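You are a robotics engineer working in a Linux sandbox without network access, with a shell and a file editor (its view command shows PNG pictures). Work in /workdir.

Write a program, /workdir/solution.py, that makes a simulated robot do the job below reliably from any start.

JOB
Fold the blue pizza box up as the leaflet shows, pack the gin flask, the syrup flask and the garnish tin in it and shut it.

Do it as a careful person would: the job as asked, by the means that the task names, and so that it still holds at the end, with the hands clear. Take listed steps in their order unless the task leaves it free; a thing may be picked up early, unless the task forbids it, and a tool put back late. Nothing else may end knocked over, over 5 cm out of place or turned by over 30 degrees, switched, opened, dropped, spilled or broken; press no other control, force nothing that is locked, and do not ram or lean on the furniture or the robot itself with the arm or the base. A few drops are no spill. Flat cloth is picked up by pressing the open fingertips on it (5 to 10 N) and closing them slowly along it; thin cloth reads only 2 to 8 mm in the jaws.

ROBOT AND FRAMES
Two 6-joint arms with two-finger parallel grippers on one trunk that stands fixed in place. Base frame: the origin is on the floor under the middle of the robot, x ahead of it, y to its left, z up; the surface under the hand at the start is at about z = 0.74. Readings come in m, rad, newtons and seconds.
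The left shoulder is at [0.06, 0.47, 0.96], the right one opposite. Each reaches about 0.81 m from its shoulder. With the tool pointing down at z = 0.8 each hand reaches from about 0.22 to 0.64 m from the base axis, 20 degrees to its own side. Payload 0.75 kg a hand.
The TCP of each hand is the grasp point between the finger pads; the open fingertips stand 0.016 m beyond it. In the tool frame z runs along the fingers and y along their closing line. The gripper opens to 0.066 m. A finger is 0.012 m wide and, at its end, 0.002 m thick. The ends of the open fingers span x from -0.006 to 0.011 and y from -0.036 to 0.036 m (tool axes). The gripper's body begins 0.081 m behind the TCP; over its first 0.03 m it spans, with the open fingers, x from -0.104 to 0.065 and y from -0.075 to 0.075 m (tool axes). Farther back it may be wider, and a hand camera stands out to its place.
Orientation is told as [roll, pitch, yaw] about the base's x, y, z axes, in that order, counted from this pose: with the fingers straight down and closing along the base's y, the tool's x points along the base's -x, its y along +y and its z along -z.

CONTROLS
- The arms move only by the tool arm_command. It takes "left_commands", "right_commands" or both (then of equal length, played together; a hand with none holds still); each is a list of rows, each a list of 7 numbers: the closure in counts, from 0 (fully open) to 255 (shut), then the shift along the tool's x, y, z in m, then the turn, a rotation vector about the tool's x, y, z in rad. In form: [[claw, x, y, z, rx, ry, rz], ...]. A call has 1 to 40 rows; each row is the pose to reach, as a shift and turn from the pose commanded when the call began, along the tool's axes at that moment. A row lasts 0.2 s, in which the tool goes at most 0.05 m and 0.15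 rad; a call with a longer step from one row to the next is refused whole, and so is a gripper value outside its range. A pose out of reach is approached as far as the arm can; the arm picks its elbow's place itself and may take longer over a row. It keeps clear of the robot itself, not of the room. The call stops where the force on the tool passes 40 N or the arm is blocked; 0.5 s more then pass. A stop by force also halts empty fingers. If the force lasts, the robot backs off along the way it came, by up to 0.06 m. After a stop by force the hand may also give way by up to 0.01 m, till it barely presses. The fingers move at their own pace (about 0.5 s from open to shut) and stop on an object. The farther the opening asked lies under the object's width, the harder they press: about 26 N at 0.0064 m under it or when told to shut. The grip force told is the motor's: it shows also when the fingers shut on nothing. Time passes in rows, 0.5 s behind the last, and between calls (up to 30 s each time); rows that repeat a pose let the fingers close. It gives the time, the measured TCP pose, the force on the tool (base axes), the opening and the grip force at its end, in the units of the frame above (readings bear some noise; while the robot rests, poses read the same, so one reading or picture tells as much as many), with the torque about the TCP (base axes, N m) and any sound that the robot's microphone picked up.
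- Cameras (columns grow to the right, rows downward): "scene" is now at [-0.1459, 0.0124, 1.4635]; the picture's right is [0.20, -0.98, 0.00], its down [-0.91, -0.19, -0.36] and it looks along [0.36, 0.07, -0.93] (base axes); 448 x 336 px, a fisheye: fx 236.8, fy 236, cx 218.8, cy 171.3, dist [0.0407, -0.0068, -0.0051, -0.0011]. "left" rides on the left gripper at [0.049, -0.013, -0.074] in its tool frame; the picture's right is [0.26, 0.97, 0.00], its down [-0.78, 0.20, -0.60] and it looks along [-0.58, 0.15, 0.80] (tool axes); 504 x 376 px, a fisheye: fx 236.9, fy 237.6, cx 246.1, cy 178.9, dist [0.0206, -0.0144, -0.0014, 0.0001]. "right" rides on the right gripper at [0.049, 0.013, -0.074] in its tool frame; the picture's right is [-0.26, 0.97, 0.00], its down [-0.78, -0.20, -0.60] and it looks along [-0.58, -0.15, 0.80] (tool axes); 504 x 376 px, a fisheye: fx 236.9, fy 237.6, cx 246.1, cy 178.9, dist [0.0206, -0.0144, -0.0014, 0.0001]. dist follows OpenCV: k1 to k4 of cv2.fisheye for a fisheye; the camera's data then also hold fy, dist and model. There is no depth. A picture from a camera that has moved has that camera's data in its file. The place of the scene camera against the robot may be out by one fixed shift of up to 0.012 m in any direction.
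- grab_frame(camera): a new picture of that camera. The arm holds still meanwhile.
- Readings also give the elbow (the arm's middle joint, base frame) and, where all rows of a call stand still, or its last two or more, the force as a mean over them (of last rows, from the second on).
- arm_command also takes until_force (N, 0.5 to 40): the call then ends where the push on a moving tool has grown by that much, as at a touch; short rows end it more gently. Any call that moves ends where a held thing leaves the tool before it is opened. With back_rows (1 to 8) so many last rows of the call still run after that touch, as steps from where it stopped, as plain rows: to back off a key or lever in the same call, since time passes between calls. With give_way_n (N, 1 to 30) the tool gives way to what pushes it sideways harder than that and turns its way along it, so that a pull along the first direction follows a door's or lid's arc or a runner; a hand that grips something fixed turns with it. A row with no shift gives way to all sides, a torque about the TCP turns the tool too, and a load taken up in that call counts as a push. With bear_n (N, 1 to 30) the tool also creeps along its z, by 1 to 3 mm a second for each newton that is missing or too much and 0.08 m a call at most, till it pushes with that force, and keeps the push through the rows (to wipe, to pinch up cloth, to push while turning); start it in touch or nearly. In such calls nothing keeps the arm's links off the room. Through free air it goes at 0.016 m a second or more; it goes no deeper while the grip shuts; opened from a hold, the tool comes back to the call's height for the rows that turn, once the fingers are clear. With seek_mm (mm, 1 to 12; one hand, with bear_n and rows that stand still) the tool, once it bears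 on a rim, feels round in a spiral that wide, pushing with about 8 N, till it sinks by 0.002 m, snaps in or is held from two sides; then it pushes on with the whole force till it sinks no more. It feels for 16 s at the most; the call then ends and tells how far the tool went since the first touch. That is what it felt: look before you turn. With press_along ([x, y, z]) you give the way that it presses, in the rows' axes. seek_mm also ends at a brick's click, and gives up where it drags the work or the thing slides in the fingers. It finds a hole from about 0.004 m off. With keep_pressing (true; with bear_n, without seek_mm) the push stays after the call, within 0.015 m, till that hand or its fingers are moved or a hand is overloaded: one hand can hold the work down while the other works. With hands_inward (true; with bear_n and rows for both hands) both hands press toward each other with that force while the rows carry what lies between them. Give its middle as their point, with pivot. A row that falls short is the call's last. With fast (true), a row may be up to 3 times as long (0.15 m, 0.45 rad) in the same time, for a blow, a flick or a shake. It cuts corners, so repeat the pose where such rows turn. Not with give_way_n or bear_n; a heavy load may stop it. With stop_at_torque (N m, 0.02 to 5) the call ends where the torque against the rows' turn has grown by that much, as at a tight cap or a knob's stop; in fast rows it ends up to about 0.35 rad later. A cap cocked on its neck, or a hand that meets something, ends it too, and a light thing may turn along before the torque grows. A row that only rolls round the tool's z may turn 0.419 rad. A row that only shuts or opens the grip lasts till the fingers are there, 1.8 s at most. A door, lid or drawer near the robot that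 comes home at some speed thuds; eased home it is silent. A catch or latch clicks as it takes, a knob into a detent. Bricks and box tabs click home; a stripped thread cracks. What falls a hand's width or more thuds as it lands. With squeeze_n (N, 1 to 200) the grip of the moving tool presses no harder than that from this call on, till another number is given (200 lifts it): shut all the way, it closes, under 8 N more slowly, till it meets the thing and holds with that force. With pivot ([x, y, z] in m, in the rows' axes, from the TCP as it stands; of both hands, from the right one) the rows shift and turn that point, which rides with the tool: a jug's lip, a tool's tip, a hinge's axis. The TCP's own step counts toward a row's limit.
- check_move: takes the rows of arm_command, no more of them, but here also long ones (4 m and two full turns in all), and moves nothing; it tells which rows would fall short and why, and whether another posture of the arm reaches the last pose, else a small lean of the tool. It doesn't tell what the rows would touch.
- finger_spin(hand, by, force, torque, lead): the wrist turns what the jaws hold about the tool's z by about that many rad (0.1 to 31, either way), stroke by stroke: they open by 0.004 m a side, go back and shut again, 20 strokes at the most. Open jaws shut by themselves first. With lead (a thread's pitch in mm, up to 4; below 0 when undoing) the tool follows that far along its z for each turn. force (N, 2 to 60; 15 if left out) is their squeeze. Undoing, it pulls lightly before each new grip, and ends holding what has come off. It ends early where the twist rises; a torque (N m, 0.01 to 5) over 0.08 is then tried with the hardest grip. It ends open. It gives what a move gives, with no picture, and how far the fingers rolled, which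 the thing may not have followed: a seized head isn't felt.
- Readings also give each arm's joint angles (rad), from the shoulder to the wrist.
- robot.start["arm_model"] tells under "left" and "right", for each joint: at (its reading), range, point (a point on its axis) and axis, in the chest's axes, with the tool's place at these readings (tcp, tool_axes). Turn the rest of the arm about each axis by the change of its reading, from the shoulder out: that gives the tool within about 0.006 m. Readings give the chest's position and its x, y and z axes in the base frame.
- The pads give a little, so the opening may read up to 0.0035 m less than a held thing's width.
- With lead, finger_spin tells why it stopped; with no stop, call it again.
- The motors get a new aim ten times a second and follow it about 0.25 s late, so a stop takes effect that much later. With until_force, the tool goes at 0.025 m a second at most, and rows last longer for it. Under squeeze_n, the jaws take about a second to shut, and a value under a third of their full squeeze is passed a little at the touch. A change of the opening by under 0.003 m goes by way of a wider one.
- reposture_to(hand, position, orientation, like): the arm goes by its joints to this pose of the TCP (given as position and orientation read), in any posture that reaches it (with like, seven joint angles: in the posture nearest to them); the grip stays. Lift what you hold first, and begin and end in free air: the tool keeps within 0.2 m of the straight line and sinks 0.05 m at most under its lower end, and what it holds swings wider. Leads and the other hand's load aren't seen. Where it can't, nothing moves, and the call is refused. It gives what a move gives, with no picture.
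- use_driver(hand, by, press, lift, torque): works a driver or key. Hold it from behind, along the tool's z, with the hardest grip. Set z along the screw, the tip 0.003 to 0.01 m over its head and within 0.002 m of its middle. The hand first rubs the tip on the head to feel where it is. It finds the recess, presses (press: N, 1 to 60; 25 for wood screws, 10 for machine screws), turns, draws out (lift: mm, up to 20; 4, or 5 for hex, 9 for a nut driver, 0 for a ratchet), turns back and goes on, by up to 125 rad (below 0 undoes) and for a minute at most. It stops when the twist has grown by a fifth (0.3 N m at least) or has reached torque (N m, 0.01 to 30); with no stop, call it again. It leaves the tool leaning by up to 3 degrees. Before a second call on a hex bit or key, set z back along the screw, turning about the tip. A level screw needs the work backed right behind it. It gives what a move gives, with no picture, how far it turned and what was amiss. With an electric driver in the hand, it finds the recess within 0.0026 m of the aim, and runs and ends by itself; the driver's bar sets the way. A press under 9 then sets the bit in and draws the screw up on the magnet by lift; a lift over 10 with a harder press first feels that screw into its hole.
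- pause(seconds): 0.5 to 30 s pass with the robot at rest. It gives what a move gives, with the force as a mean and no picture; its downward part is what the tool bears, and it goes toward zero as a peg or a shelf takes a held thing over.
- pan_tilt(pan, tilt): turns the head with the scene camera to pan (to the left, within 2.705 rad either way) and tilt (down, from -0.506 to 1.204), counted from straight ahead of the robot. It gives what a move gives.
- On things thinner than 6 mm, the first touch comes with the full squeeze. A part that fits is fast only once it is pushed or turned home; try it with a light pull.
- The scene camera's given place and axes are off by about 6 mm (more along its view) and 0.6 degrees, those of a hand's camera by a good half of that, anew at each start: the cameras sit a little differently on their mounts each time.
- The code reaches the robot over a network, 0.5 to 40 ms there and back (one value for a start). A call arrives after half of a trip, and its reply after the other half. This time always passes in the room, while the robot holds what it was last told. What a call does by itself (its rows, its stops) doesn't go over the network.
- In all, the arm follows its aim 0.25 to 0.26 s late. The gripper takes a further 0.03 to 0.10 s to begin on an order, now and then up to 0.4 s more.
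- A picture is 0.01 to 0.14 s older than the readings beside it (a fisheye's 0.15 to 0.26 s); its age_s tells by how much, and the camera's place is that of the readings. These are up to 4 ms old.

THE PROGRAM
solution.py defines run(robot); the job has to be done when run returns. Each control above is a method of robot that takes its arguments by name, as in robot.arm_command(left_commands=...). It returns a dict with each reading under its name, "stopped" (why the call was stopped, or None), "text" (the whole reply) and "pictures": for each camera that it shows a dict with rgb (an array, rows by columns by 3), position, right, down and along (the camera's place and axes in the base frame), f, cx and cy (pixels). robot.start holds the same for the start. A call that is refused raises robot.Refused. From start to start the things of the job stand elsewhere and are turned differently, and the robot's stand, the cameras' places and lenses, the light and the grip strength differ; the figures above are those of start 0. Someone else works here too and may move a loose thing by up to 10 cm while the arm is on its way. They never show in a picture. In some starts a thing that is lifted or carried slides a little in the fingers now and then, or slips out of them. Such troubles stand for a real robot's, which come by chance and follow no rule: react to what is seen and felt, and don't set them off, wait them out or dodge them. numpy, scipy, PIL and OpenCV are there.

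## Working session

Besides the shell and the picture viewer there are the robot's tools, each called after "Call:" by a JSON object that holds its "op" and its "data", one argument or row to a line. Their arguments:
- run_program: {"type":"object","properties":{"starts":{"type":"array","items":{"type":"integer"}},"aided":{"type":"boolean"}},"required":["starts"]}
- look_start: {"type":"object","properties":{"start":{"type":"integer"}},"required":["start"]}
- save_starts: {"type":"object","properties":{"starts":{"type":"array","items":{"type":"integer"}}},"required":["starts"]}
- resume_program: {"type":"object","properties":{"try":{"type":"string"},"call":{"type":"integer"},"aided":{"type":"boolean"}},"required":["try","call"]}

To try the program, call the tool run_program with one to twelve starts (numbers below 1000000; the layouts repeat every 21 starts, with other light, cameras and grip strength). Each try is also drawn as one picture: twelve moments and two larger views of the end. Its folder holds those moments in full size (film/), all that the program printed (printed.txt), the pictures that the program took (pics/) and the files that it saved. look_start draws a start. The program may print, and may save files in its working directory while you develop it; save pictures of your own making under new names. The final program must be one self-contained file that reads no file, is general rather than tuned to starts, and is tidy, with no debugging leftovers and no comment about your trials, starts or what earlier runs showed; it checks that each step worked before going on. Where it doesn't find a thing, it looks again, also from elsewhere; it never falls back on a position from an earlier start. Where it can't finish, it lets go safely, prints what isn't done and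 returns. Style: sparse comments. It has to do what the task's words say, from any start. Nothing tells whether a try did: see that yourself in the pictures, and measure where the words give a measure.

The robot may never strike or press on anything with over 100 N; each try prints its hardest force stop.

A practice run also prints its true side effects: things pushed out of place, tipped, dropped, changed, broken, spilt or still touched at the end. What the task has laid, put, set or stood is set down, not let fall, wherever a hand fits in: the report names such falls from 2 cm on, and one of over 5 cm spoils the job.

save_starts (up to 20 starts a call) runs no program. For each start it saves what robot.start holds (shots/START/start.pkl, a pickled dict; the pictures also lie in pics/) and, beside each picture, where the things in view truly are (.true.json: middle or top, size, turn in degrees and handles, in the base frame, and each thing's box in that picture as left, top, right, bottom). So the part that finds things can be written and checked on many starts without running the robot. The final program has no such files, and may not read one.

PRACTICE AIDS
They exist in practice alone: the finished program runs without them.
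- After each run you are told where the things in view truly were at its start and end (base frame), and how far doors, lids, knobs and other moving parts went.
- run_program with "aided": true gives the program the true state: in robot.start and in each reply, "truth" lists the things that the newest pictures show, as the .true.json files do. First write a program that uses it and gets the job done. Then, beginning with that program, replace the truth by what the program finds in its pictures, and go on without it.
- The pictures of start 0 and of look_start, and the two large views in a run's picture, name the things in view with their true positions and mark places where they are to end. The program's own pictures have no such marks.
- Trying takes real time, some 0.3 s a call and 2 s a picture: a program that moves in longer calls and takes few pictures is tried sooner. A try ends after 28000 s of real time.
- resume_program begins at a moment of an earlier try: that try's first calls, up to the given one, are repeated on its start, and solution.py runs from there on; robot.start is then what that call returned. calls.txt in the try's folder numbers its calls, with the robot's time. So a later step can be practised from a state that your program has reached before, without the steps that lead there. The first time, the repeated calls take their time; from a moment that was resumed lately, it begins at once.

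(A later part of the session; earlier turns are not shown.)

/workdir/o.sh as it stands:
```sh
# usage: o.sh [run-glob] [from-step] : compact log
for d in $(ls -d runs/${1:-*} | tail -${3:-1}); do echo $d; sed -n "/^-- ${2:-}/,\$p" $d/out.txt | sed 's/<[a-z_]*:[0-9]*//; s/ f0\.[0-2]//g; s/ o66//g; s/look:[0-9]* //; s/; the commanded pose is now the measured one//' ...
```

Call:
{"op": "run_program", "data": {
  "starts": [5,11,15,2],
  "aided": true
}}

```text
start 5: the program ran to its end; ended at 947 s after 503 calls; force stops 3, the hardest at 40 N; side effects: none; picture: runs/075_start5/film.png
truly, at the start (base frame, m): blue pizza box middle [0.405, -0.28, 0.741], turned 159.0 degrees; gin flask middle [0.436, 0.019, 0.751], turned 70.0 degrees; blue pizza box inside top [0.405, -0.282, 0.743], turned 159.0 degrees; syrup flask middle [0.577, 0.044, 0.751], turned -108.0 degrees; garnish tin middle [0.573, -0.047, 0.752], turned -20.0 degrees; blue pizza box right front ear middle [0.339, -0.125, 0.741], turned to -0.0 degrees (shut 90.0, open 0.0); blue pizza box inner wall middle [0.468, -0.112, 0.741], turned to 0.0 degrees (shut 90.0, open 0.0); blue pizza box back wall middle [0.362, -0.395, 0.741], turned to -0.0 degrees (shut 90.0, open 0.0); blue pizza box wall top middle [0.458, -0.139, 0.741], turned to -0.0 degrees (shut 90.0, open 0.0); blue pizza box right side middle [0.295, -0.239, 0.741], turned to 0.0 degrees (shut 90.0, open 0.0); blue pizza box right back ear middle [0.253, -0.353, 0.741], turned to 0.0 degrees (shut 90.0, open 0.0); blue pizza box front wall middle [0.448, -0.166, 0.741], turned to -0.0 degrees (shut 90.0, open 0.0); blue pizza box left side middle [0.515, -0.322, 0.741], turned to 0.0 degrees (shut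 90.0, open 0.0); blue pizza box left back ear middle [0.472, -0.435, 0.741], turned to 0.0 degrees (shut 90.0, open 0.0); blue pizza box lid middle [0.321, -0.504, 0.741], turned to 0.0 degrees (shut 90.0, open 0.0); blue pizza box right lid wing middle [0.22, -0.47, 0.741], turned to 0.0 degrees (shut 90.0, open 0.0)
truly, at the end (base frame, m): blue pizza box middle [0.35, -0.109, 0.741], turned -174.0 degrees; gin flask middle [0.564, 0.118, 0.751], turned 31.0 degrees; blue pizza box inside top [0.35, -0.11, 0.743], turned -174.0 degrees; syrup flask middle [0.46, 0.148, 0.751], turned -90.0 degrees; garnish tin middle [0.325, 0.077, 0.752], turned 35.0 degrees; blue pizza box inner wall middle [0.339, 0.003, 0.804], turned to 74.0 degrees (shut 90.0, open 0.0); blue pizza box wall top middle [0.337, 0.021, 0.785], turned to 14.6 degrees (shut 90.0, open 0.0); blue pizza box left front ear middle [0.403, -0.008, 0.767], turned to 86.9 degrees (shut 90.0, open 0.0); blue pizza box front wall middle [0.339, 0.003, 0.762], turned to 51.3 degrees (shut 90.0, open 0.0); blue pizza box right front ear middle [0.28, -0.021, 0.766], turned to 88.4 degrees (shut 90.0, open 0.0); blue pizza box left side middle [0.441, -0.1, 0.767], turned to 89.5 degrees (shut 90.0, open 0.0); blue pizza box right side middle [0.26, -0.118, 0.767], turned to 91.3 degrees (shut 90.0, open 0.0); blue pizza box left back ear middle [0.422, -0.195, 0.767], turned to 90.1 degrees (shut 90.0, open 0.0); blue pizza box right back ear middle [0.297, -0.215, 0.766], turned to 74.3 degrees (shut 90.0, open 0.0); blue pizza box back wall middle [0.362, -0.23, 0.741], turned to 0.0 degrees (shut 90.0, open 0.0); blue pizza box lid middle [0.373, -0.347, 0.741], turned to -0.0 degrees (shut 90.0, open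 0.0)
truly, parts that move: blue pizza box right front ear turns from 90 (shut) to 0 (open) degrees: -0 at the start, -76.1 to 144.9 on the way, 88.4 at the end; blue pizza box inner wall turns from 90 (shut) to 0 (open) degrees: 0 at the start, -0.1 to 126.1 on the way, 74 at the end; blue pizza box back wall turns from 90 (shut) to 0 (open) degrees: -0 at the start, -3.8 to 14.4 on the way, 0 at the end; blue pizza box wall top turns from 90 (shut) to 0 (open) degrees: -0 at the start, -0.5 to 93 on the way, 14.6 at the end; blue pizza box right side turns from 90 (shut) to 0 (open) degrees: 0 at the start, 0 to 160.4 on the way, 91.3 at the end; blue pizza box right back ear turns from 90 (shut) to 0 (open) degrees: 0 at the start, -76.1 to 153.9 on the way, 74.3 at the end; blue pizza box front wall turns from 90 (shut) to 0 (open) degrees: -0 at the start, -2.8 to 90.5 on the way, 51.3 at the end; blue pizza box left side turns from 90 (shut) to 0 (open) degrees: 0 at the start, -0.1 to 151.6 on the way, 89.5 at the end

start 11: the program ran to its end; ended at 1118 s after 599 calls; force stops 0; side effects: none; picture: runs/075_start11/film.png
truly, at the start (base frame, m): blue pizza box middle [0.444, -0.298, 0.741], turned 177.0 degrees; gin flask middle [0.377, 0.082, 0.751], turned 84.0 degrees; blue pizza box inside top [0.444, -0.3, 0.743], turned 177.0 degrees; syrup flask middle [0.424, -0.012, 0.751], turned -96.0 degrees; garnish tin middle [0.594, 0.079, 0.752], turned 70.0 degrees; blue pizza box right side middle [0.327, -0.292, 0.741], turned to 0.0 degrees (shut 90.0, open 0.0); blue pizza box right front ear middle [0.333, -0.17, 0.741], turned to -0.0 degrees (shut 90.0, open 0.0); blue pizza box front wall middle [0.45, -0.176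, 0.741], turned to -0.0 degrees (shut 90.0, open 0.0); blue pizza box right back ear middle [0.321, -0.414, 0.741], turned to 0.0 degrees (shut 90.0, open 0.0); blue pizza box inner wall middle [0.453, -0.119, 0.741], turned to 0.0 degrees (shut 90.0, open 0.0); blue pizza box wall top middle [0.452, -0.147, 0.741], turned to -0.0 degrees (shut 90.0, open 0.0); blue pizza box back wall middle [0.438, -0.42, 0.741], turned to -0.0 degrees (shut 90.0, open 0.0); blue pizza box left side middle [0.561, -0.304, 0.741], turned to 0.0 degrees (shut 90.0, open 0.0); blue pizza box left front ear middle [0.567, -0.182, 0.741], turned to -0.0 degrees (shut 90.0, open 0.0); blue pizza box right lid wing middle [0.325, -0.535, 0.741], turned to 0.0 degrees (shut 90.0, open 0.0); blue pizza box left back ear middle [0.555, -0.426, 0.741], turned to 0.0 degrees (shut 90.0, open 0.0)
truly, at the end (base frame, m): blue pizza box middle [0.366, -0.039, 0.741], turned 180.0 degrees; blue pizza box inside top [0.366, -0.041, 0.743], turned 180.0 degrees; blue pizza box wall top middle [0.366, 0.055, 0.793], turned to 83.0 degrees (shut 90.0, open 0.0); blue pizza box front wall middle [0.366, 0.058, 0.767], turned to 89.5 degrees (shut 90.0, open 0.0); blue pizza box inner wall middle [0.366, 0.051, 0.768], turned to 96.2 degrees (shut 90.0, open 0.0); blue pizza box back wall middle [0.365, -0.135, 0.767], turned to 90.5 degrees (shut 90.0, open 0.0)
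truly, parts that move: blue pizza box right side turns from 90 (shut) to 0 (open) degrees: 0 at the start, -0.1 to 158 on the way, 89.9 at the end; blue pizza box right front ear turns from 90 (shut) to 0 (open) degrees: -0 at the start, -68.8 to 144.3 on the way, 89.6 at the end; blue pizza box front wall turns from 90 (shut) to 0 (open) degrees: -0 at the start, -2.5 to 90.5 on the way, 89.5 at the end; blue pizza box right back ear turns from 90 (shut) to 0 (open) degrees: 0 at the start, -68.8 to 154.8 on the way, 92.1 at the end; blue pizza box inner wall turns from 90 (shut) to 0 (open) degrees: 0 at the start, 0 to 104 on the way, 96.2 at the end; blue pizza box wall top turns from 90 (shut) to 0 (open) degrees: -0 at the start, -0.3 to 97.6 on the way, 83 at the end; blue pizza box back wall turns from 90 (shut) to 0 (open) degrees: -0 at the start, -2.7 to 90.6 on the way, 90.5 at the end; blue pizza box left side turns from 90 (shut) to 0 (open) degrees: 0 at the start, 0 to 160.2 on the way, 90.5 at the end

start 15: the program ran to its end; ended at 1182 s after 633 calls; force stops 0; side effects: none; picture: runs/075_start15/film.png
truly, at the start (base frame, m): blue pizza box middle [0.363, -0.332, 0.741], turned 174.0 degrees; gin flask middle [0.411, 0.114, 0.751], turned 103.0 degrees; blue pizza box inside top [0.363, -0.334, 0.743], turned 174.0 degrees; syrup flask middle [0.588, -0.061, 0.751], turned -165.0 degrees; garnish tin middle [0.412, -0.07, 0.752], turned -99.0 degrees; blue pizza box right side middle [0.247, -0.32, 0.741], turned to 0.0 degrees (shut 90.0, open 0.0); blue pizza box front wall middle [0.376, -0.211, 0.741], turned to -0.0 degrees (shut 90.0, open 0.0); blue pizza box left side middle [0.48, -0.345, 0.741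], turned to 0.0 degrees (shut 90.0, open 0.0); blue pizza box back wall middle [0.351, -0.454, 0.741], turned to -0.0 degrees (shut 90.0, open 0.0); blue pizza box wall top middle [0.379, -0.182, 0.741], turned to -0.0 degrees (shut 90.0, open 0.0); blue pizza box inner wall middle [0.382, -0.154, 0.741], turned to 0.0 degrees (shut 90.0, open 0.0); blue pizza box right front ear middle [0.26, -0.198, 0.741], turned to -0.0 degrees (shut 90.0, open 0.0); blue pizza box right back ear middle [0.234, -0.441, 0.741], turned to 0.0 degrees (shut 90.0, open 0.0); blue pizza box left front ear middle [0.492, -0.223, 0.741], turned to -0.0 degrees (shut 90.0, open 0.0); blue pizza box left back ear middle [0.467, -0.466, 0.741], turned to 0.0 degrees (shut 90.0, open 0.0); blue pizza box lid middle [0.338, -0.57, 0.741], turned to 0.0 degrees (shut 90.0, open 0.0)
truly, at the end (base frame, m): blue pizza box middle [0.355, -0.041, 0.741], turned 178.0 degrees; blue pizza box inside top [0.355, -0.043, 0.743], turned 178.0 degrees; riser tube middle [0.49, 0.43, 0.831], turned -90.0 degrees; blue pizza box wall top middle [0.358, 0.052, 0.793], turned to 79.3 degrees (shut 90.0, open 0.0); siphon spout middle [0.492, 0.33, 0.778], turned -90.0 degrees; blue pizza box front wall middle [0.358, 0.056, 0.767], turned to 89.6 degrees (shut 90.0, open 0.0); blue pizza box inner wall middle [0.358, 0.049, 0.769], turned to 99.7 degrees (shut 90.0, open 0.0); drying block middle [0.49, 0.38, 0.76], turned -90.0 degrees; blue pizza box back wall middle [0.351, -0.137, 0.767], turned to 90.5 degrees (shut 90.0, open 0.0)
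truly, parts that move: blue pizza box right side turns from 90 (shut) to 0 (open) degrees: 0 at the start, 0 to 158.6 on the way, 90.4 at the end; blue pizza box front wall turns from 90 (shut) to 0 (open) degrees: -0 at the start, -5.2 to 90.5 on the way, 89.6 at the end; blue pizza box left side turns from 90 (shut) to 0 (open) degrees: 0 at the start, 0 to 158.9 on the way, 91 at the end; blue pizza box back wall turns from 90 (shut) to 0 (open) degrees: -0 at the start, -2.8 to 90.6 on the way, 90.5 at the end; blue pizza box wall top turns from 90 (shut) to 0 (open) degrees: -0 at the start, -0.1 to 97.7 on the way, 79.3 at the end; blue pizza box inner wall turns from 90 (shut) to 0 (open) degrees: 0 at the start, 0 to 110.2 on the way, 99.7 at the end; blue pizza box right front ear turns from 90 (shut) to 0 (open) degrees: -0 at the start, -70.5 to 142.8 on the way, 89.6 at the end; blue pizza box right back ear turns from 90 (shut) to 0 (open) degrees: 0 at the start, -70.5 to 155.3 on the way, 92.3 at the end

start 2: the program ran to its end; ended at 561 s after 331 calls; force stops 3, the hardest at 40 N; side effects: none; picture: runs/075_start2/film.png
truly, at the start (base frame, m): blue pizza box middle [0.329, -0.241, 0.741], turned 172.0 degrees; gin flask middle [0.393, 0.144, 0.751], turned 102.0 degrees; blue pizza box inside top [0.329, -0.242, 0.743], turned 172.0 degrees; syrup flask middle [0.372, 0.036, 0.751], turned 99.0 degrees; garnish tin middle [0.528, 0.018, 0.752], turned -57.0 degrees; blue pizza box left side middle [0.445, -0.257, 0.741], turned to 0.0 degrees (shut 90.0, open 0.0); blue pizza box front wall middle [0.346, -0.12, 0.741], turned to -0.0 degrees (shut 90.0, open 0.0); blue pizza box wall top middle [0.35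, -0.091, 0.741], turned to -0.0 degrees (shut 90.0, open 0.0); blue pizza box back wall middle [0.312, -0.362, 0.741], turned to -0.0 degrees (shut 90.0, open 0.0); blue pizza box right side middle [0.213, -0.224, 0.741], turned to 0.0 degrees (shut 90.0, open 0.0); blue pizza box left front ear middle [0.462, -0.136, 0.741], turned to -0.0 degrees (shut 90.0, open 0.0); blue pizza box inner wall middle [0.354, -0.063, 0.741], turned to 0.0 degrees (shut 90.0, open 0.0); blue pizza box left back ear middle [0.427, -0.378, 0.741], turned to 0.0 degrees (shut 90.0, open 0.0); blue pizza box right front ear middle [0.23, -0.103, 0.741], turned to -0.0 degrees (shut 90.0, open 0.0); blue pizza box right back ear middle [0.196, -0.345, 0.741], turned to 0.0 degrees (shut 90.0, open 0.0); blue pizza box lid middle [0.295, -0.478, 0.741], turned to 0.0 degrees (shut 90.0, open 0.0)
truly, at the end (base frame, m): blue pizza box middle [0.409, -0.101, 0.741], turned 174.0 degrees; gin flask middle [0.393, 0.144, 0.751], turned 102.0 degrees; blue pizza box inside top [0.409, -0.103, 0.743], turned 174.0 degrees; syrup flask middle [0.274, 0.146, 0.751], turned -1.0 degrees; garnish tin middle [0.477, 0.163, 0.752], turned -30.0 degrees; blue pizza box right lid wing middle [0.276, -0.331, 0.742], turned to 1.3 degrees (shut 90.0, open 0.0); blue pizza box lid flap middle [0.371, -0.451, 0.742], turned to 0.0 degrees (shut 90.0, open 0.0); blue pizza box lid middle [0.383, -0.339, 0.742], turned to -0.0 degrees (shut 90.0, open 0.0); blue pizza box right back ear middle [0.297, -0.212, 0.766], turned to 0.1 degrees (shut 90.0, open 0.0); riser tube middle [0.49, 0.48, 0.831], turned -90.0 degrees; siphon spout middle [0.492, 0.38, 0.778], turned -90.0 degrees; blue pizza box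 right front ear middle [0.324, 0.031, 0.766], turned to -0.1 degrees (shut 90.0, open 0.0); soda charger middle [0.49, 0.43, 0.778], turned -90.0 degrees; blue pizza box back wall middle [0.396, -0.223, 0.742], turned to 0.0 degrees (shut 90.0, open 0.0); blue pizza box left lid wing middle [0.489, -0.354, 0.742], turned to 0.1 degrees (shut 90.0, open 0.0); drying block middle [0.49, 0.43, 0.76], turned -90.0 degrees
truly, parts that move: blue pizza box left side turns from 90 (shut) to 0 (open) degrees: 0 at the start, 0 to 159.4 on the way, 90.2 at the end; blue pizza box front wall turns from 90 (shut) to 0 (open) degrees: -0 at the start, -0 to 1.9 on the way, 0.1 at the end; blue pizza box wall top turns from 90 (shut) to 0 (open) degrees: -0 at the start, -0 to -0 on the way, -0 at the end; blue pizza box back wall turns from 90 (shut) to 0 (open) degrees: -0 at the start, -0.7 to 13.9 on the way, 0 at the end; blue pizza box right side turns from 90 (shut) to 0 (open) degrees: 0 at the start, 0 to 129.3 on the way, 72.8 at the end; blue pizza box left front ear turns from 90 (shut) to 0 (open) degrees: -0 at the start, -73 to -0 on the way, -41 at the end; blue pizza box inner wall turns from 90 (shut) to 0 (open) degrees: 0 at the start, 0 to 0 on the way, -0 at the end; blue pizza box left back ear turns from 90 (shut) to 0 (open) degrees: 0 at the start, -73 to 0.1 on the way, -41.1 at the end
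```

```bash
cd /workdir && python3 sm.py 075
```

```text
== 075_start11
  
   #41 FAILED set_down:90<carry:74 the gin flask slipped from the fingers
 1:361,-139,-5,0 2:95 3:15 4:94/89 5:83/86/89/90 6:15 click2 7:90/80/100 8: 9:37/-0.6 10:55 11:54 12:74/33 13:95/36/-1.6 14:347,-89,56,1,17 15:386,-23,-179,0,14 
   #524 FAILED set_down:90<carry:74 the syrup flask slipped from the fingers
 16:322,-24,178,0,14 17:91/54/89/89 18:365,-39,-1,0/92/95 
  -- DONE t 1118 
  END s-=90 e-+=90 front=90 e--=92 inner=96 top=83 back=90 s+=90 e++=90 w-=88 e+-=92 lid=92 w+=88 flap=95
== 075_start15
  1:368,-150,-8,0 2:94 3:18 4:94/90 5:82/85/90/89 6:15 7:90/70/108 click2 8: 9:91/-0.6 10:56 11:56 12:73/36 13:96/36/-0.9 14:342,-84,-24,0,15 15:382,-17,179,0,14 16:321,-17,178,2,14 17:91/52/90/90 18:354,-41,-2,0/92/96 
  -- DONE t 1182 
  END s-=90 front=90 s+=91 back=90 top=79 inner=100 e-+=90 e--=92 e++=90 e+-=92 lid=92 w-=88 w+=88 flap=96
== 075_start2
  1:359,-149,-8,0 2:95 3:19 
   #225 fold_side:200 !stopped in row 5 (right hand): the force on the tool passed its limit at 40 N (the readings are from after the
   #225 FAILED fold_side:200 stopped in row 5 (right hand): the force on the tool passed its limit at 40 N (the readings are from after the stop); the command
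   #261 fold_side:200 !stopped in row 4 (right hand): the force on the tool passed its limit at 40 N (the readings are from after the
   #261 FAILED fold_side:200 stopped in row 4 (right hand): the force on the tool passed its limit at 40 N (the readings are from after the stop); the command
   #297 fold_side:200 !stopped in row 2 (right hand): the force on the tool passed its limit at 40 N (the readings are from after the
   #297 FAILED fold_side:200 stopped in row 2 (right hand): the force on the tool passed its limit at 40 N (the readings are from after the stop); the command
   #322 see #324 look:84<fold_side:178 NO MATCH
   #322 see #324 look:84<fold_side:178 NO MATCH
   #322 FAILED look:88<fold_side:178 the box is not where it was
   #328 GAVE UP fold up the near side tries
 4:73/90 
  END s+=90 front=0 top=-0 back=0 s-=73 e++=-41 inner=-0 e+-=-41 e-+=-0 e--=0 lid=-0 w-=1 w+=0 flap=0
== 075_start5
  1:360,-146,-7,0 
   #127 see #129 look:84<fold_side:192 NO MATCH
   #127 see #129 look:84<fold_side:192 NO MATCH
 2:90 3:20 
   #220 fold_side:200 !stopped in row 8 (right hand): the force on the tool passed its limit at 40 N (the readings are from after the
   #220 FAILED fold_side:200 stopped in row 8 (right hand): the force on the tool passed its limit at 40 N (the readings are from after the stop); the command
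 4:95/90 5:86/86/92/89 6:16 
   #392 squeeze:281<roll_front:297 !stopped in row 4 (left hand): the force on the tool passed its limit at 40 N (the readings are from after the 
   #392 FAILED squeeze:281<roll_front:297 stopped in row 4 (left hand): the force on the tool passed its limit at 40 N (the readings are from after the stop);
   #455 squeeze:281<roll_front:302 !stopped in row 3 (left hand): the force on the tool passed its limit at 40 N (the readings are from after the 
   #455 FAILED squeeze:281<roll_front:302 stopped in row 3 (left hand): the force on the tool passed its limit at 40 N (the readings are from after the stop);
   #500 GAVE UP roll the front wall over tries
 7:52/15/74 
  END e-+=88 inner=74 back=0 top=15 s-=91 e--=74 front=51 s+=90 e+-=90 lid=-0 w-=1 e++=87 flap=0 w+=0
```

```bash
cd /workdir && ls && sh o.sh 075_start2 4 | head -120
```

```text
arm.py
cam.py
core.py
dev.py
draw.py
dry.py
e069.py
fold.py
half.txt
items.py
kin.py
lay.py
lib.py
lid.py
main.py
mk.py
model.py
o.sh
old
pics
pv.py
runs
see.py
sheet.py
shots
sm.py
solution.py
start0
t.py
t2.py
t3.py
v
runs/075_start2
-- 4 fold up the near side: call 205 t 326
#206 fold_side:168 r[-109 -75 83]
   see #209 130/149 odd20 local[7 6 5] world[4 3] -0 e+-:-6(-41)
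#212 press:26 l[14 22 10] front=0.8
#213 press:27 l[14 23 9] F[16 -20 21]
#215 fold_side:177 r[-143 -20 35] o60
   see #217 96/101 odd3 local[-2 3 -1] world[1 3] -1 s+:95(90) e+-:-6(-41)
#218 fold_side:180 r[-140 -16 3] o60 f0.8
#219 fold_side:181 r[-104 -16 39] o60 f2.3 s-=78
#220 fold_side:187 r[-108 -41 40] o29 f1.3 s-=89
#221 fold_side:190 r[-75 -42 35] o29 f2.2 s-=116
#222 fold_side:190 r[-70 -40 28] o31 f7.6 F[-26 -14 27] back=0.3 s-=126 box=417,-113,-3,0
   see #224 80/103 odd6 local[1 -5 1] world[-2 -5] -3 s+:95(90) e+-:-6(-41) s-:126(127) e-+:-28(-0) e--:-26(0)
#225 fold_side:200 r[-70 -40 27] o32 f1.5 s-=129 !stopped in row 5 (right hand): the force on the tool passed its limit at 40 N (the readings are from after the stop)
   FAILED fold_side:200 stopped in row 5 (right hand): the force on the tool passed its limit at 40 N (the readings are from after the stop)
#226 let_go:121 r[-86 -46 81] o28 s-=73 box=435,-110,2,0
#227 let_go:121 l[0 44 51] F[18 -21 -8]
   see #230 watch:96 174/181 odd10 local[6 5 0] world[6 5] -1 s+:96(90) e+-:-6(-41) s-:68(73)
   items #231 survey:105 syr[-3 7 1] gin[1 6 -2] gar[1 8 0]
#232 take_wall:77 r[97 -50 76] o40
   see #234 92/116 odd6 local[-1 -1 -3] world[3 3] -2 e+-:-6(-41)
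#235 take_wall:79 r[93 -49 25] o40
#236 take_wall:80 r[92 -51 22] o2 f31.9
#237 slide:87 r[91 -50 22] o2 f31.8 box=413,-117,-7,0
#238 bring:96 r[91 -50 22] o30
#239 bring:97 r[93 -51 74] o30
#240 fold_side:168 r[-92 -68 87]
#241 fold_side:168 r[-105 -75 87]
   see #244 105/112 odd11 local[3 8 2] world[3 5] 0 e+-:-6(-41)
#248 press:27 l[11 20 10] o65 F[14 -18 18]
#250 fold_side:177 r[-113 -17 72] o60
   see #252 108/148 odd6 local[-2 4 -2] world[0 4] -0 e+-:-7(-41)
#253 fold_side:180 r[-103 -13 41] o60 f0.4 s-=81
#254 fold_side:181 r[-99 -13 43] o60 f0.4 s-=85
#255 fold_side:187 r[-103 -36 42] o28 f1.0 s-=98
#256 fold_side:190 r[-76 -37 40] o29 f4.0 s-=113
#257 fold_side:190 r[-74 -35 31] o30 f7.2 F[-26 -13 25] s-=118 box=422,-108,-2,0
   see #259 73/98 odd11 local[1 -1 -2] world[-3 -5] -5 e+-:-7(-41) s-:120(118) e-+:-28(-0) e--:-28(0)
#260 fold_side:200 r[-71 -35 29] o31 f8.5 F[-28 -7 21] s-=125 box=430,-101,3,0
#261 fold_side:200 r[-69 -35 28] o34 f1.0 !stopped in row 4 (right hand): the force on the tool passed its limit at 40 N (the readings are from after the stop)
   FAILED fold_side:200 stopped in row 4 (right hand): the force on the tool passed its limit at 40 N (the readings are from after the stop)
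#262 let_go:121 r[-79 -46 83] o28 s-=73 box=438,-99,6,0
#263 let_go:121 l[6 36 52] F[17 -20 -7]
   see #266 watch:96 195/204 odd7 local[7 6 0] world[7 5] -1 s+:95(90) e++:-36(-41) e+-:-7(-41) s-:68(73) e--:-21(0)
   items #267 survey:105 syr[-3 7 1] gin[1 6 -2] gar[1 8 0]
#268 take_wall:77 r[98 -47 77] o40 F[-24 -17 1]
   see #270 98/117 odd6 local[-1 -1 -3] world[4 3] -1 e++:-36(-41) e+-:-5(-41) e--:-21(0)
#271 take_wall:79 r[94 -47 26] o40
#272 take_wall:80 r[92 -46 25] o2 f32.2
#273 slide:87 r[91 -48 25] o2 f32.1 box=415,-117,-6,0
#274 bring:96 r[89 -49 23] o30
#275 bring:97 r[89 -50 74] o30
#276 fold_side:168 r[-95 -65 88]
#277 fold_side:168 r[-107 -72 88]
#278 press:22 l[11 14 49] F[-17 22 5]
   see #280 112/138 odd17 local[3 8 0] world[1 5] -0 e++:-36(-41) e+-:-5(-41) e--:-26(0)
#284 press:26 l[9 22 10] f0.3
#287 fold_side:177 r[-116 -15 73] o60
   see #289 105/142 odd6 local[-2 5 -4] world[-1 5] -1 e++:-36(-41) e+-:-5(-41) e--:-26(0)
#290 fold_side:180 r[-102 -11 39] o60 f1.4 s-=81
#291 fold_side:181 r[-99 -11 41] o60 f1.1 s-=84
#292 fold_side:187 r[-104 -33 41] o28 f0.9 s-=96
#293 fold_side:190 r[-78 -35 38] o30 f5.5 s-=110
#294 fold_side:190 r[-77 -31 29] o31 f8.9 F[-27 -11 23] s-=115 box=425,-111,-1,0
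   see #296 79/104 odd13 local[1 1 -2] world[-4 -3] -4 e++:-36(-41) e+-:-5(-41) s-:116(115) e-+:-28(-0) e--:-28(0)
#297 fold_side:200 r[-79 -31 29] o32 f0.9 !stopped in row 2 (right hand): the force on the tool passed its limit at 40 N (the readings are from after the stop)
   FAILED fold_side:200 stopped in row 2 (right hand): the force on the tool passed its limit at 40 N (the readings are from after the stop)
#298 let_go:121 r[-83 -40 82] o28 s-=73 box=433,-110,1,0
#299 let_go:121 l[-1 45 46] F[17 -21 -7]
   see #302 watch:96 194/208 odd3 local[7 4 0] world[7 4] -1 e++:-35(-41) e+-:-6(-41) s-:69(73) e-+:-18(-0) e--:-26(0)
   items #303 survey:105 syr[-3 7 1] gin[1 6 -2] gar[1 8 0]
#304 take_wall:77 r[104 -48 76] o40
   see #306 102/121 odd5 local[-1 0 -3] world[4 2] -1 e++:-35(-41) e+-:-6(-41) e-+:-18(-0) e--:-26(0)
#307 take_wall:79 r[94 -48 27] o40
#308 take_wall:80 r[92 -49 26] o2 f32.1
#309 slide:87 r[91 -50 25] o2 f31.7 box=416,-116,-6,0
#310 bring:96 r[89 -51 23] o30
#311 bring:97 r[89 -53 76] o30
#312 fold_side:168 r[-97 -67 87]
#313 fold_side:168 r[-110 -73 87]
   see #316 96/143 odd11 local[1 9 1] world[0 5] -1 e++:-35(-41) e+-:-6(-41) e-+:-18(-0) e--:-24(0)
#317 press:24 l[6 23 16] F[18 -24 -10]
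#318 press:25 l[7 22 12] f0.4
#321 press:28 l[9 21 10] o65 F[16 -20 16]
#322 fold_side:177 r[-115 -10 71] o60
   see #324 NO MATCH
   see #324 NO MATCH
   FAILED the box is not where it was
#325 let_go:121 r[-120 -10 124] o60
#326 let_go:121 l[8 34 43] F[16 -21 -7] box=409,-101,-6,0
   see #329 watch:96 199/209 odd4 local[6 3 0] world[6 3] -1 e++:-34(-41) e+-:-6(-41) e-+:-13(-0) e--:-21(0)
   items #330 survey:105 syr[-3 7 1] gin[1 6 -2] gar[1 8 0]
GAVE UP fold up the near side tries
END s+=90 front=0 top=-0 back=0 s-=73 e++=-41 inner=-0 e+-=-41 e-+=-0 e--=0 lid=-0 w-=1 w+=0 flap=0
```

```bash
cd /workdir && cat fold.py
```

```text
FLAT, NEAR_PLACE, EAR_PLACE, FRONT_PLACE, LID_PLACE = (0.36, -0.14, -5), (0.415, -0.115, -8), (0.36, -0.125, 0), (0.36, -0.108, 3), (0.36, -0.035, 0)


def station(place):
    return planar(place[0], place[1], D(place[2]))


def is_at(g, place, within=0.015, turned=7):
    d, a = apart(g.B, station(place))
    return d < within and a < D(turned)


def leaning(g, a, x, y, lean):
    v = apply(np.linalg.inv(g.B), shoulder(a.h))[:2] - np.array([x, y]) / 1000
    return aim(math.degrees(math.atan2(v[1], v[0])) - math.copysign(72, lean), 0, lean)


def press(g, a, x, y, R, force=20, opening=OPEN, z=3):
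    a.finger(0)
    a.go(g.B @ hand([x, y, z + 37], R), OPEN, 0.04)
    B = g.look(a, needed=False)
    a.move(B @ hand([x, y, z + 17], R), opening=opening)
    a.settle(B @ hand([x, y, z + 9], R), 0.004)
    a.move(B @ hand([x, y, z + 2], R), step=0.004)
    a.move(a.want, push=(0, 0, -force - 3))
    a.rest()


def touch(g, a, goal, wanted):
    """Where and how the hand best presses on the blank, near y = wanted, to slide it to the goal."""
    H = cv2.dilate(g.room, np.ones((9, 9)))

    def cost(way):
        ends = [B @ hand([*way[:2], 0], way[2]) for B in (g.B, goal)]
        free = all(clearance(H, up(0.008) @ T, OPEN) > 0 and g.table[spots(apply(T, [[0, 0.04, 0], [0, -0.04, 0]]))].all() for T in ends)
        return sum(effort(a.h, T) for T in ends) + abs(way[1] - wanted) / 100 + abs(way[0]) / 100 if free else math.inf

    if a is g.right:
        ways = itertools.product((-45, 0, 45), (-240, -180, -120, -70, -30), (aim(0), aim(180)))
    else:
        ways = [(x, y, leaning(g, a, x, y, lean)) for x, y, lean in itertools.product((-45, 0, 45), (60, 120, 175), (20, 30, 38))]
    best = min(ways, key=cost)
    return best if cost(best) < math.inf else None


def drag(g):
    """Slides the flat blank to its working place under the pressed fingertips; it takes both hands to turn it."""
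    turn = apart(g.B, station(FLAT))[1]
    goal = blend(g.B, station(FLAT), min(1, D(45) / max(turn, 1e-6)))
    touches = {g.right: touch(g, g.right, goal, -240), g.left: touch(g, g.left, goal, 175)}
    if turn < D(4) or not all(touches.values()):
        goal = pose(station(FLAT)[:3, 3], g.B[:3, :3])
        touches = {g.right: touch(g, g.right, goal, -70)}
    if not all(touches.values()):
        raise Failed('the blank is out of reach')
    for a, way in touches.items():
        press(g, a, *way, 13)
    legs = {}
    for a in touches:
        way = [blend(g.B, goal, k / 6) @ np.linalg.inv(g.B) @ a.want for k in range(1, 7)]
        ahead = (way[-1] - a.want)[:3, 3]
        legs[a] = way, 7 * ahead / (np.linalg.norm(ahead) + 0.005) - [0, 0, 13]
    together(legs, 0.006)
    g.B = goal
    for a in touches:
        a.rise()
    g.park()
    g.watch(0.25)


def take_wall(g, y):
    a = g.right
    H = lambda z: hand([91.5 + 24 * cos(g.angles[FAR]), y, z], aim(0))
    a.finger(0)
    a.go(g.B @ H(72), 0.04)
    B = g.look(a)
    a.move(B @ H(24), step=0.01)
    a.pinch()
    return a.want


def slide(g, a, place):
    """Moves the box, held by a wall, to the place."""
    M = station(place) @ np.linalg.inv(g.B)
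    a.move(up(0.003) @ a.want, up(0.003) @ M @ a.want, M @ a.want, step=0.008, turn=0.04)
    g.B = station(place)


def bring(g, place):
    if not is_at(g, place, 0.012, 5):
        g.park(g.left)
        take_wall(g, -50)
        slide(g, g.right, place)
        g.right.jaws(0.03)
        g.right.rise(0.05)


def crack(g, part, place, then):
    """Starts a stiff crease: one hand pins the panel by its hinge while the other tips the base up by the far wall."""
    a, pin = g.right, g.left
    g.park(pin)
    take_wall(g, -50 if part == NEAR else -45)
    slide(g, a, place)
    B, held = g.B, np.linalg.inv(g.B) @ a.want
    if part == NEAR:
        press(g, pin, -106, 20, aim(180, 0, -22), opening=0.004)
        turn, most, rest = lambda t: twist([0, 0, 0, 0, -D(t), 0], [-0.0915, 0, 0]), 42, 18
    else:
        press(g, pin, 0, 111, aim(180, 0, -25), opening=0.004)
        turn, most, rest = lambda t: twist([0, 0, 0, -D(t), 0, 0], [0, 0.0965, 0]), 36, 15
    tip = apply(held, a.spot)
    arc = lambda t: B @ hand(apply(turn(t), tip) * 1000, turn(t / 2 if part == NEAR else t * 0.3)[:3, :3] @ aim(0))
    g.expect({part: rest}, {part: 0}, doubt=5)
    a.move(*map(arc, range(6, most + 1, 6)), step=0.012)
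    g.pause(6)
    a.move(*map(arc, range(most - 6, 17, -6)), step=0.012)
    pin.rise(0.07)
    g.park(pin)
    a.move(*map(arc, (12, 6, 0)), step=0.012)
    g.B = B
    if then != place:
        slide(g, a, then)
    a.jaws(0.03)
    a.rise(0.05)
    a.go(g.B @ (hand([-120, -20, 70], aim(180, 0, 0)) if part == NEAR else hand([0, 110, 110], aim(0, 0, -25))), OPEN)
    g.look(a)


def scoop(g, a, E):
    """Works a fingertip against the flat side's cut edge and lifts it by friction, feeling for a slip."""
    H = lambda t, lean, out, dz: B @ E @ hand([51.3 * cos(t) + out, 0, 51.3 * sin(t) + dz + 3 * sin(lean)], aim(0, -lean), 30)
    F = lambda inward, lift: (B @ E)[:3, :3] @ [-inward, 0, lift]
    for _ in range(4):
        B = g.B
        a.go(H(0, 2, 8, 30), 0.06, 0.03)
        a.settle(H(0, 2, 7, 12))
        B = g.look(a)
        if g.angles[FAR] > 8:
            return None
        a.move(H(0, 2, 5, 4), H(0, 2, 5, -2), step=0.004, push=[F(0, 0), F(0, -4)])
        B = B @ up(a.tip(B)[2] / 1000)
        for k in range(2):
            a.move(H(0, 2 + 2 * k, -1, -1), step=0.003, push=F(11, -5))
            a.move(H(0, 20, -1, -1), turn=0.04, push=F(11, -6))
            a.move(H(0, 20, 3, -1), H(0, 4 + 3 * k, 4, -1), step=0.003, turn=0.05, push=F(-2, -4))
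        a.move(H(0, 7, -1, -1), step=0.003, push=F(12, -5))
        more = 2
        for t, lean, deep, push, lift in (2, 12, 0, 10, 0), (6, 18, 0, 10, 1), (12, 20, 0, 10, 2), (20, 20, 0, 10, 1), (32, 18, 1, 9, 0), (45, 12, 3, 7, 0):
            a.move(H(t, lean, -1, -deep), push=F(push + more, lift), step=0.003, turn=0.05)
            felt = 2 * a.squeeze()
            if felt < 0.15 * push:
                break
            more = np.clip(more + 0.8 * (push - felt), -3, 8) if push > 9 else more / 2
        else:
            a.move(H(60, 8, -1, -4), H(75, 4, 0, -10), push=[F(7, 0), F(5, 0)], step=0.004)
            return B
        a.rise(0.01)
        g.expect({FAR: 0}, {FAR: max(0, t / 2 - 5)}, doubt=4)
    raise Failed('the side slips off the fingertip')


def fold_side(g, s):
    a, pin, part = g.right, g.left, ('side', s)
    if s < 0:
        bring(g, NEAR_PLACE)
    a.go(g.B @ hand([110 * s, -80, 80], aim(90 - 90 * s)), OPEN)
    press(g, pin, *((-45, 0, leaning(g, pin, -45, 0, -35)) if s > 0 else (10, 15, aim(198, 0, -33))))
    E = pose([0.0915 * s, -0.02, 0], Rz(D(90 - 90 * s)))
    H = lambda t, lean, out, dz: B @ E @ hand([51.3 * cos(t) + out, 0, 51.3 * sin(t) + dz], aim(0, -lean), 30)
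    F = lambda inward, lift: (B @ E)[:3, :3] @ [-inward, 0, lift]
    a.finger(30)
    B = scoop(g, a, E) if s > 0 and g.angles[part] <= 8 else None
    if B is None:
        B = g.B
        a.go(H(g.angles[part], 5, 8, 20), 0.06)
        B, t0 = g.look(a), g.angles[part]
        deep = min(12, 51.3 * sin(t0) - 1)
        a.move(H(t0, 5, 8, -deep), H(t0, 8, -1, -deep), push=[F(0, 0), F(3, 0)], step=0.005)
        a.move(*[H(t, 8 if t < 65 else 4, -1, -10) for t in np.linspace(t0, max(t0, 75), 6)[1:]], push=F(4, 0.5), step=0.004)
    g.expect({part: 92}, {part: 70}, {part: 40}, {part: 10})
    for e in 1, -1:
        g.angles['ear', s, e], g.doubt['ear', s, e] = -28, 14
    r = lambda t: 36 + max(0, t - 100) / 9
    arc = lambda t: B @ E @ hand([r(t) * cos(t) + 1.5 * sin(t), -25 * s, r(t) * sin(t) + 1.5 - 1.5 * cos(t)], aim(0, 0, 6 - 6 * s), 14)
    a.move(arc(90), opening=0.028, push=F(5, 0), step=0.005)
    a.finger(14)
    for way, step in ((100, 110, 120), 0.006), ((128, 136, 143, 149, 155), 0.0025):
        a.move(*map(arc, way), push=[F(5 * sin(t), 5 * cos(t)) for t in way], step=step, hold=8 * (way[-1] < 155))
    g.expect({part: 135})
    B, t = g.look(a, needed=False), 155
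    g.expect({part: 92}, {part: 70}, {part: 40}, {part: 10})
    for _ in range(8):
        x, _, z = a.tip(B @ E)
        reached = math.degrees(math.atan2(z - 1.5, x) + math.asin(1.5 / math.hypot(x, z - 1.5)))
        if reached > 154.5:
            break
        t += min(6, 157.5 - reached)
        a.move(arc(t), push=F(5 * sin(t), 5 * cos(t)), step=0.002, hold=3)
    a.force = a.force / 2
    a.rest()
    g.pause(12)
    a.move(*[up(-0.003 * (t < 125)) @ arc(t) for t in np.linspace(150, 80, 6)[1:]], step=0.008)
    a.rise(0.045)
    pin.rise()
    g.park(pin)
    a.go(g.B @ hand([70 * s, -20, 90], aim(90 - 90 * s)), OPEN)
    g.look(a)


EARS = [('ear', s, e) for e in (1, -1) for s in (1, -1)]


def fold_ears(g):
    a = g.right
    bring(g, EAR_PLACE)
    press(g, g.left, 0, 180, aim(180, 0, -30), 12)
    a.finger(0)
    for part in EARS:
        _, s, e = part
        if g.angles[part] > 75:
            continue
        r, low, least, most, rest = (30, 34, -30, 146, 85) if e > 0 else (41, 35, -20, 155, 92)
        lean = lambda t: -14 * np.clip(1 - t / 70, 0, 1) * (s > 0 < e)
        P = lambda t, z=low: B @ pose([0.0915 * s, 0.0932 * e, 0], Rz(D(t * s * e))) @ hand([0, r * e, z], aim(0 if s * e > 0 else 180, 0, lean(t)))
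        B = g.B
        a.go(P(max(least + 5, g.angles[part]), 68), 0.05)
        B, t0 = g.look(a), max(least, g.angles[part] + 6)
        a.move(P(t0, 68), P(t0), step=0.01)
        a.pinch()
        g.expect({part: rest}, {part: 45}, {part: t0})
        a.move(*map(P, np.linspace(t0, most, 12)[1:]), turn=0.09)
        g.pause(10)
        if a.opening() < 0.001:
            raise Failed('the ear slipped from the fingers')
        g.expect({part: rest}, {part: 55}, doubt=5)
        a.move(*map(P, np.linspace(most, 90, 5)), turn=0.12)
        a.jaws(0.02)
        a.move(P(90, 68), P(90, 85), opening=[None, OPEN], step=0.015)
        g.look(a, needed=False)
    g.left.rise()


def raise_front(g):
    a, E = g.left, pose([-0.015, 0.0965, 0], Rz(D(90)))
    H = lambda t, lean, out, dz, y=30: B @ E @ hand([105.5 * cos(t) + out, 0, 105.5 * sin(t) + dz], aim(0, -lean), y)
    F = lambda inward, lift: (B @ E)[:3, :3] @ [-inward, 0, lift]
    B = g.B
    a.finger(30)
    a.go(H(g.angles['front'], 20, 12, 20), 0.06)
    B, t0 = g.look(a), g.angles['front']
    deep = min(16, 105.5 * sin(t0) - 2)
    g.expect({'front': 44}, {'front': t0}, doubt=6)
    a.move(H(t0, 20, 16, -deep), H(t0, 24, -6, -deep), step=0.008)
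    a.move(*[H(t, 32 - t / 2.5, -6, -16) for t in np.linspace(t0, 50, 5)[1:]], push=F(1, 1), step=0.006)
    a.move(H(60, 8, -3, -16), H(72, 8, 0, -16), H(85, 8, 1, -16, 22), H(95, 8, 1, -16, 14), opening=[0.06, 0.06, 0.044, 0.028], push=F(3, 0), step=0.006)
    g.pause(8)
    a.move(*[H(t, 8, 2, -14, 14) for t in (80, 65, 50, 40)], H(40, 8, 10, 35, 14), step=0.012)


ROLLED = {'front': 90, 'top': 81, 'inner': 98}


def roll_front(g):
    """Raises the front wall and rolls the inner wall over the ears till its tabs click into the base."""
    a, pin, E = g.left, g.right, pose([-0.02, 0, 0], Rz(D(90)))
    bring(g, FRONT_PLACE)
    press(g, pin, -10, -20, aim(0, 0, -33))
    if g.angles['front'] < 33:
        raise_front(g)

    def H(front, top, inner=0, out=0, dz=0):
        way = max(front + top + inner, 102)
        y, z = apply(panel_frames({'front': front, 'top': top, 'inner': inner})['inner'], [0, 0.202, 0])[1:] * 1000
        return B @ E @ hand([y - 28 * cos(way) + out, 0, z - 28 * sin(way) + dz], aim(0, -20, 10), -36)

    def squeeze(y, z, lean, less=None, **kw):
        width = (98 - y) / cos(lean)
        a.finger(-width / 2)
        a.move(B @ E @ hand([y - 3, 0, z], aim(0, -lean, 10), -width / 2), opening=None if less is None else (width - less) / 1000, **kw)

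    F = lambda force, way: B[:3, :3] @ [0, -force * sin(way), force * cos(way)]
    B = g.B
    a.finger(-36)
    a.go(H(*map(g.angles.get, ROLLED), 12, 50), OPEN)
    B = g.look(a)
    f0, t0, i0 = map(g.angles.get, ROLLED)
    if f0 < 30:
        raise Failed('the front wall fell back')
    g.expect(ROLLED, {'front': 52, 'top': 57, 'inner': 34}, {'front': f0, 'top': t0, 'inner': i0}, doubt=6)
    a.move(H(f0, t0, i0, 12, 50), H(f0, t0, i0, 12), H(f0, t0, i0), step=0.008)
    a.move(*[H(f, t0, i0) for f in np.linspace(f0, 92, 5)[1:]], push=F(2, 90), step=0.008)
    way = [t for t in (12, 25, 40, 55, 70) if t > t0] + [90]
    a.move(*[H(92, t) for t in way], push=[F(8, 90 + t) for t in way], step=0.005)
    for y, z, lean in (60, 46, 20), (63, 34, 14), (67, 22, 7), (71, 14, 0):
        squeeze(y, z, lean, 0, push=(0, 0, -11), step=0.003)
    for _ in range(5):
        if a.tip(B)[2] < 9.5:
            break
        z -= min(4, a.tip(B)[2] - 7.5)
        squeeze(y, z, 0, push=(0, 0, -11), step=0.001, hold=1)
    z = a.tip(B)[2]
    for y, less in (77, 5), (83, 5), (89, 9):
        squeeze(y, z, 0, less, push=(0, 0, -5), step=0.003, hold=2)
    g.pause(4)
    squeeze(y, z + 2, 0)
    a.jaws(0.03)
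    a.jaws(OPEN)
    a.rise(0.08)
    pin.rise(0.07)
    g.park(pin)
    a.go(g.B @ hand([0, 70, 90], aim(90, 0, 10)))
    g.look(a)
    g.angles.update({part: 88 for part in EARS if rolled(g)})


def rolled(g):
    return g.angles['front'] > 80 and g.angles['top'] + g.angles['inner'] > 160


def seat_tabs(g):
    """Squeezes the rolled wall and drags it down, or presses on it from above, till the tabs click home."""
    a = g.left
    H = lambda z, lean=0: B @ hand([x, 92, z], aim(90, -lean, 16))
    for x in 0, -45, 30:
        if g.clicks < 2:
            B = g.B
            a.finger(0)
            a.go(H(75), 0.05)
            B = g.look(a)
            a.move(H(75), H(14), step=0.012)
            a.jaws(0.004, 4)
            a.move(H(12), H(12, -8), push=(0, 0, -14), turn=0.04)
            a.move(H(12, -4))
            a.jaws(0.03)
            a.rise(0.07)
        if g.clicks < 2:
            press(g, a, x, 92, aim(180, 0, -15), 18, z=54)
            a.rise()
```

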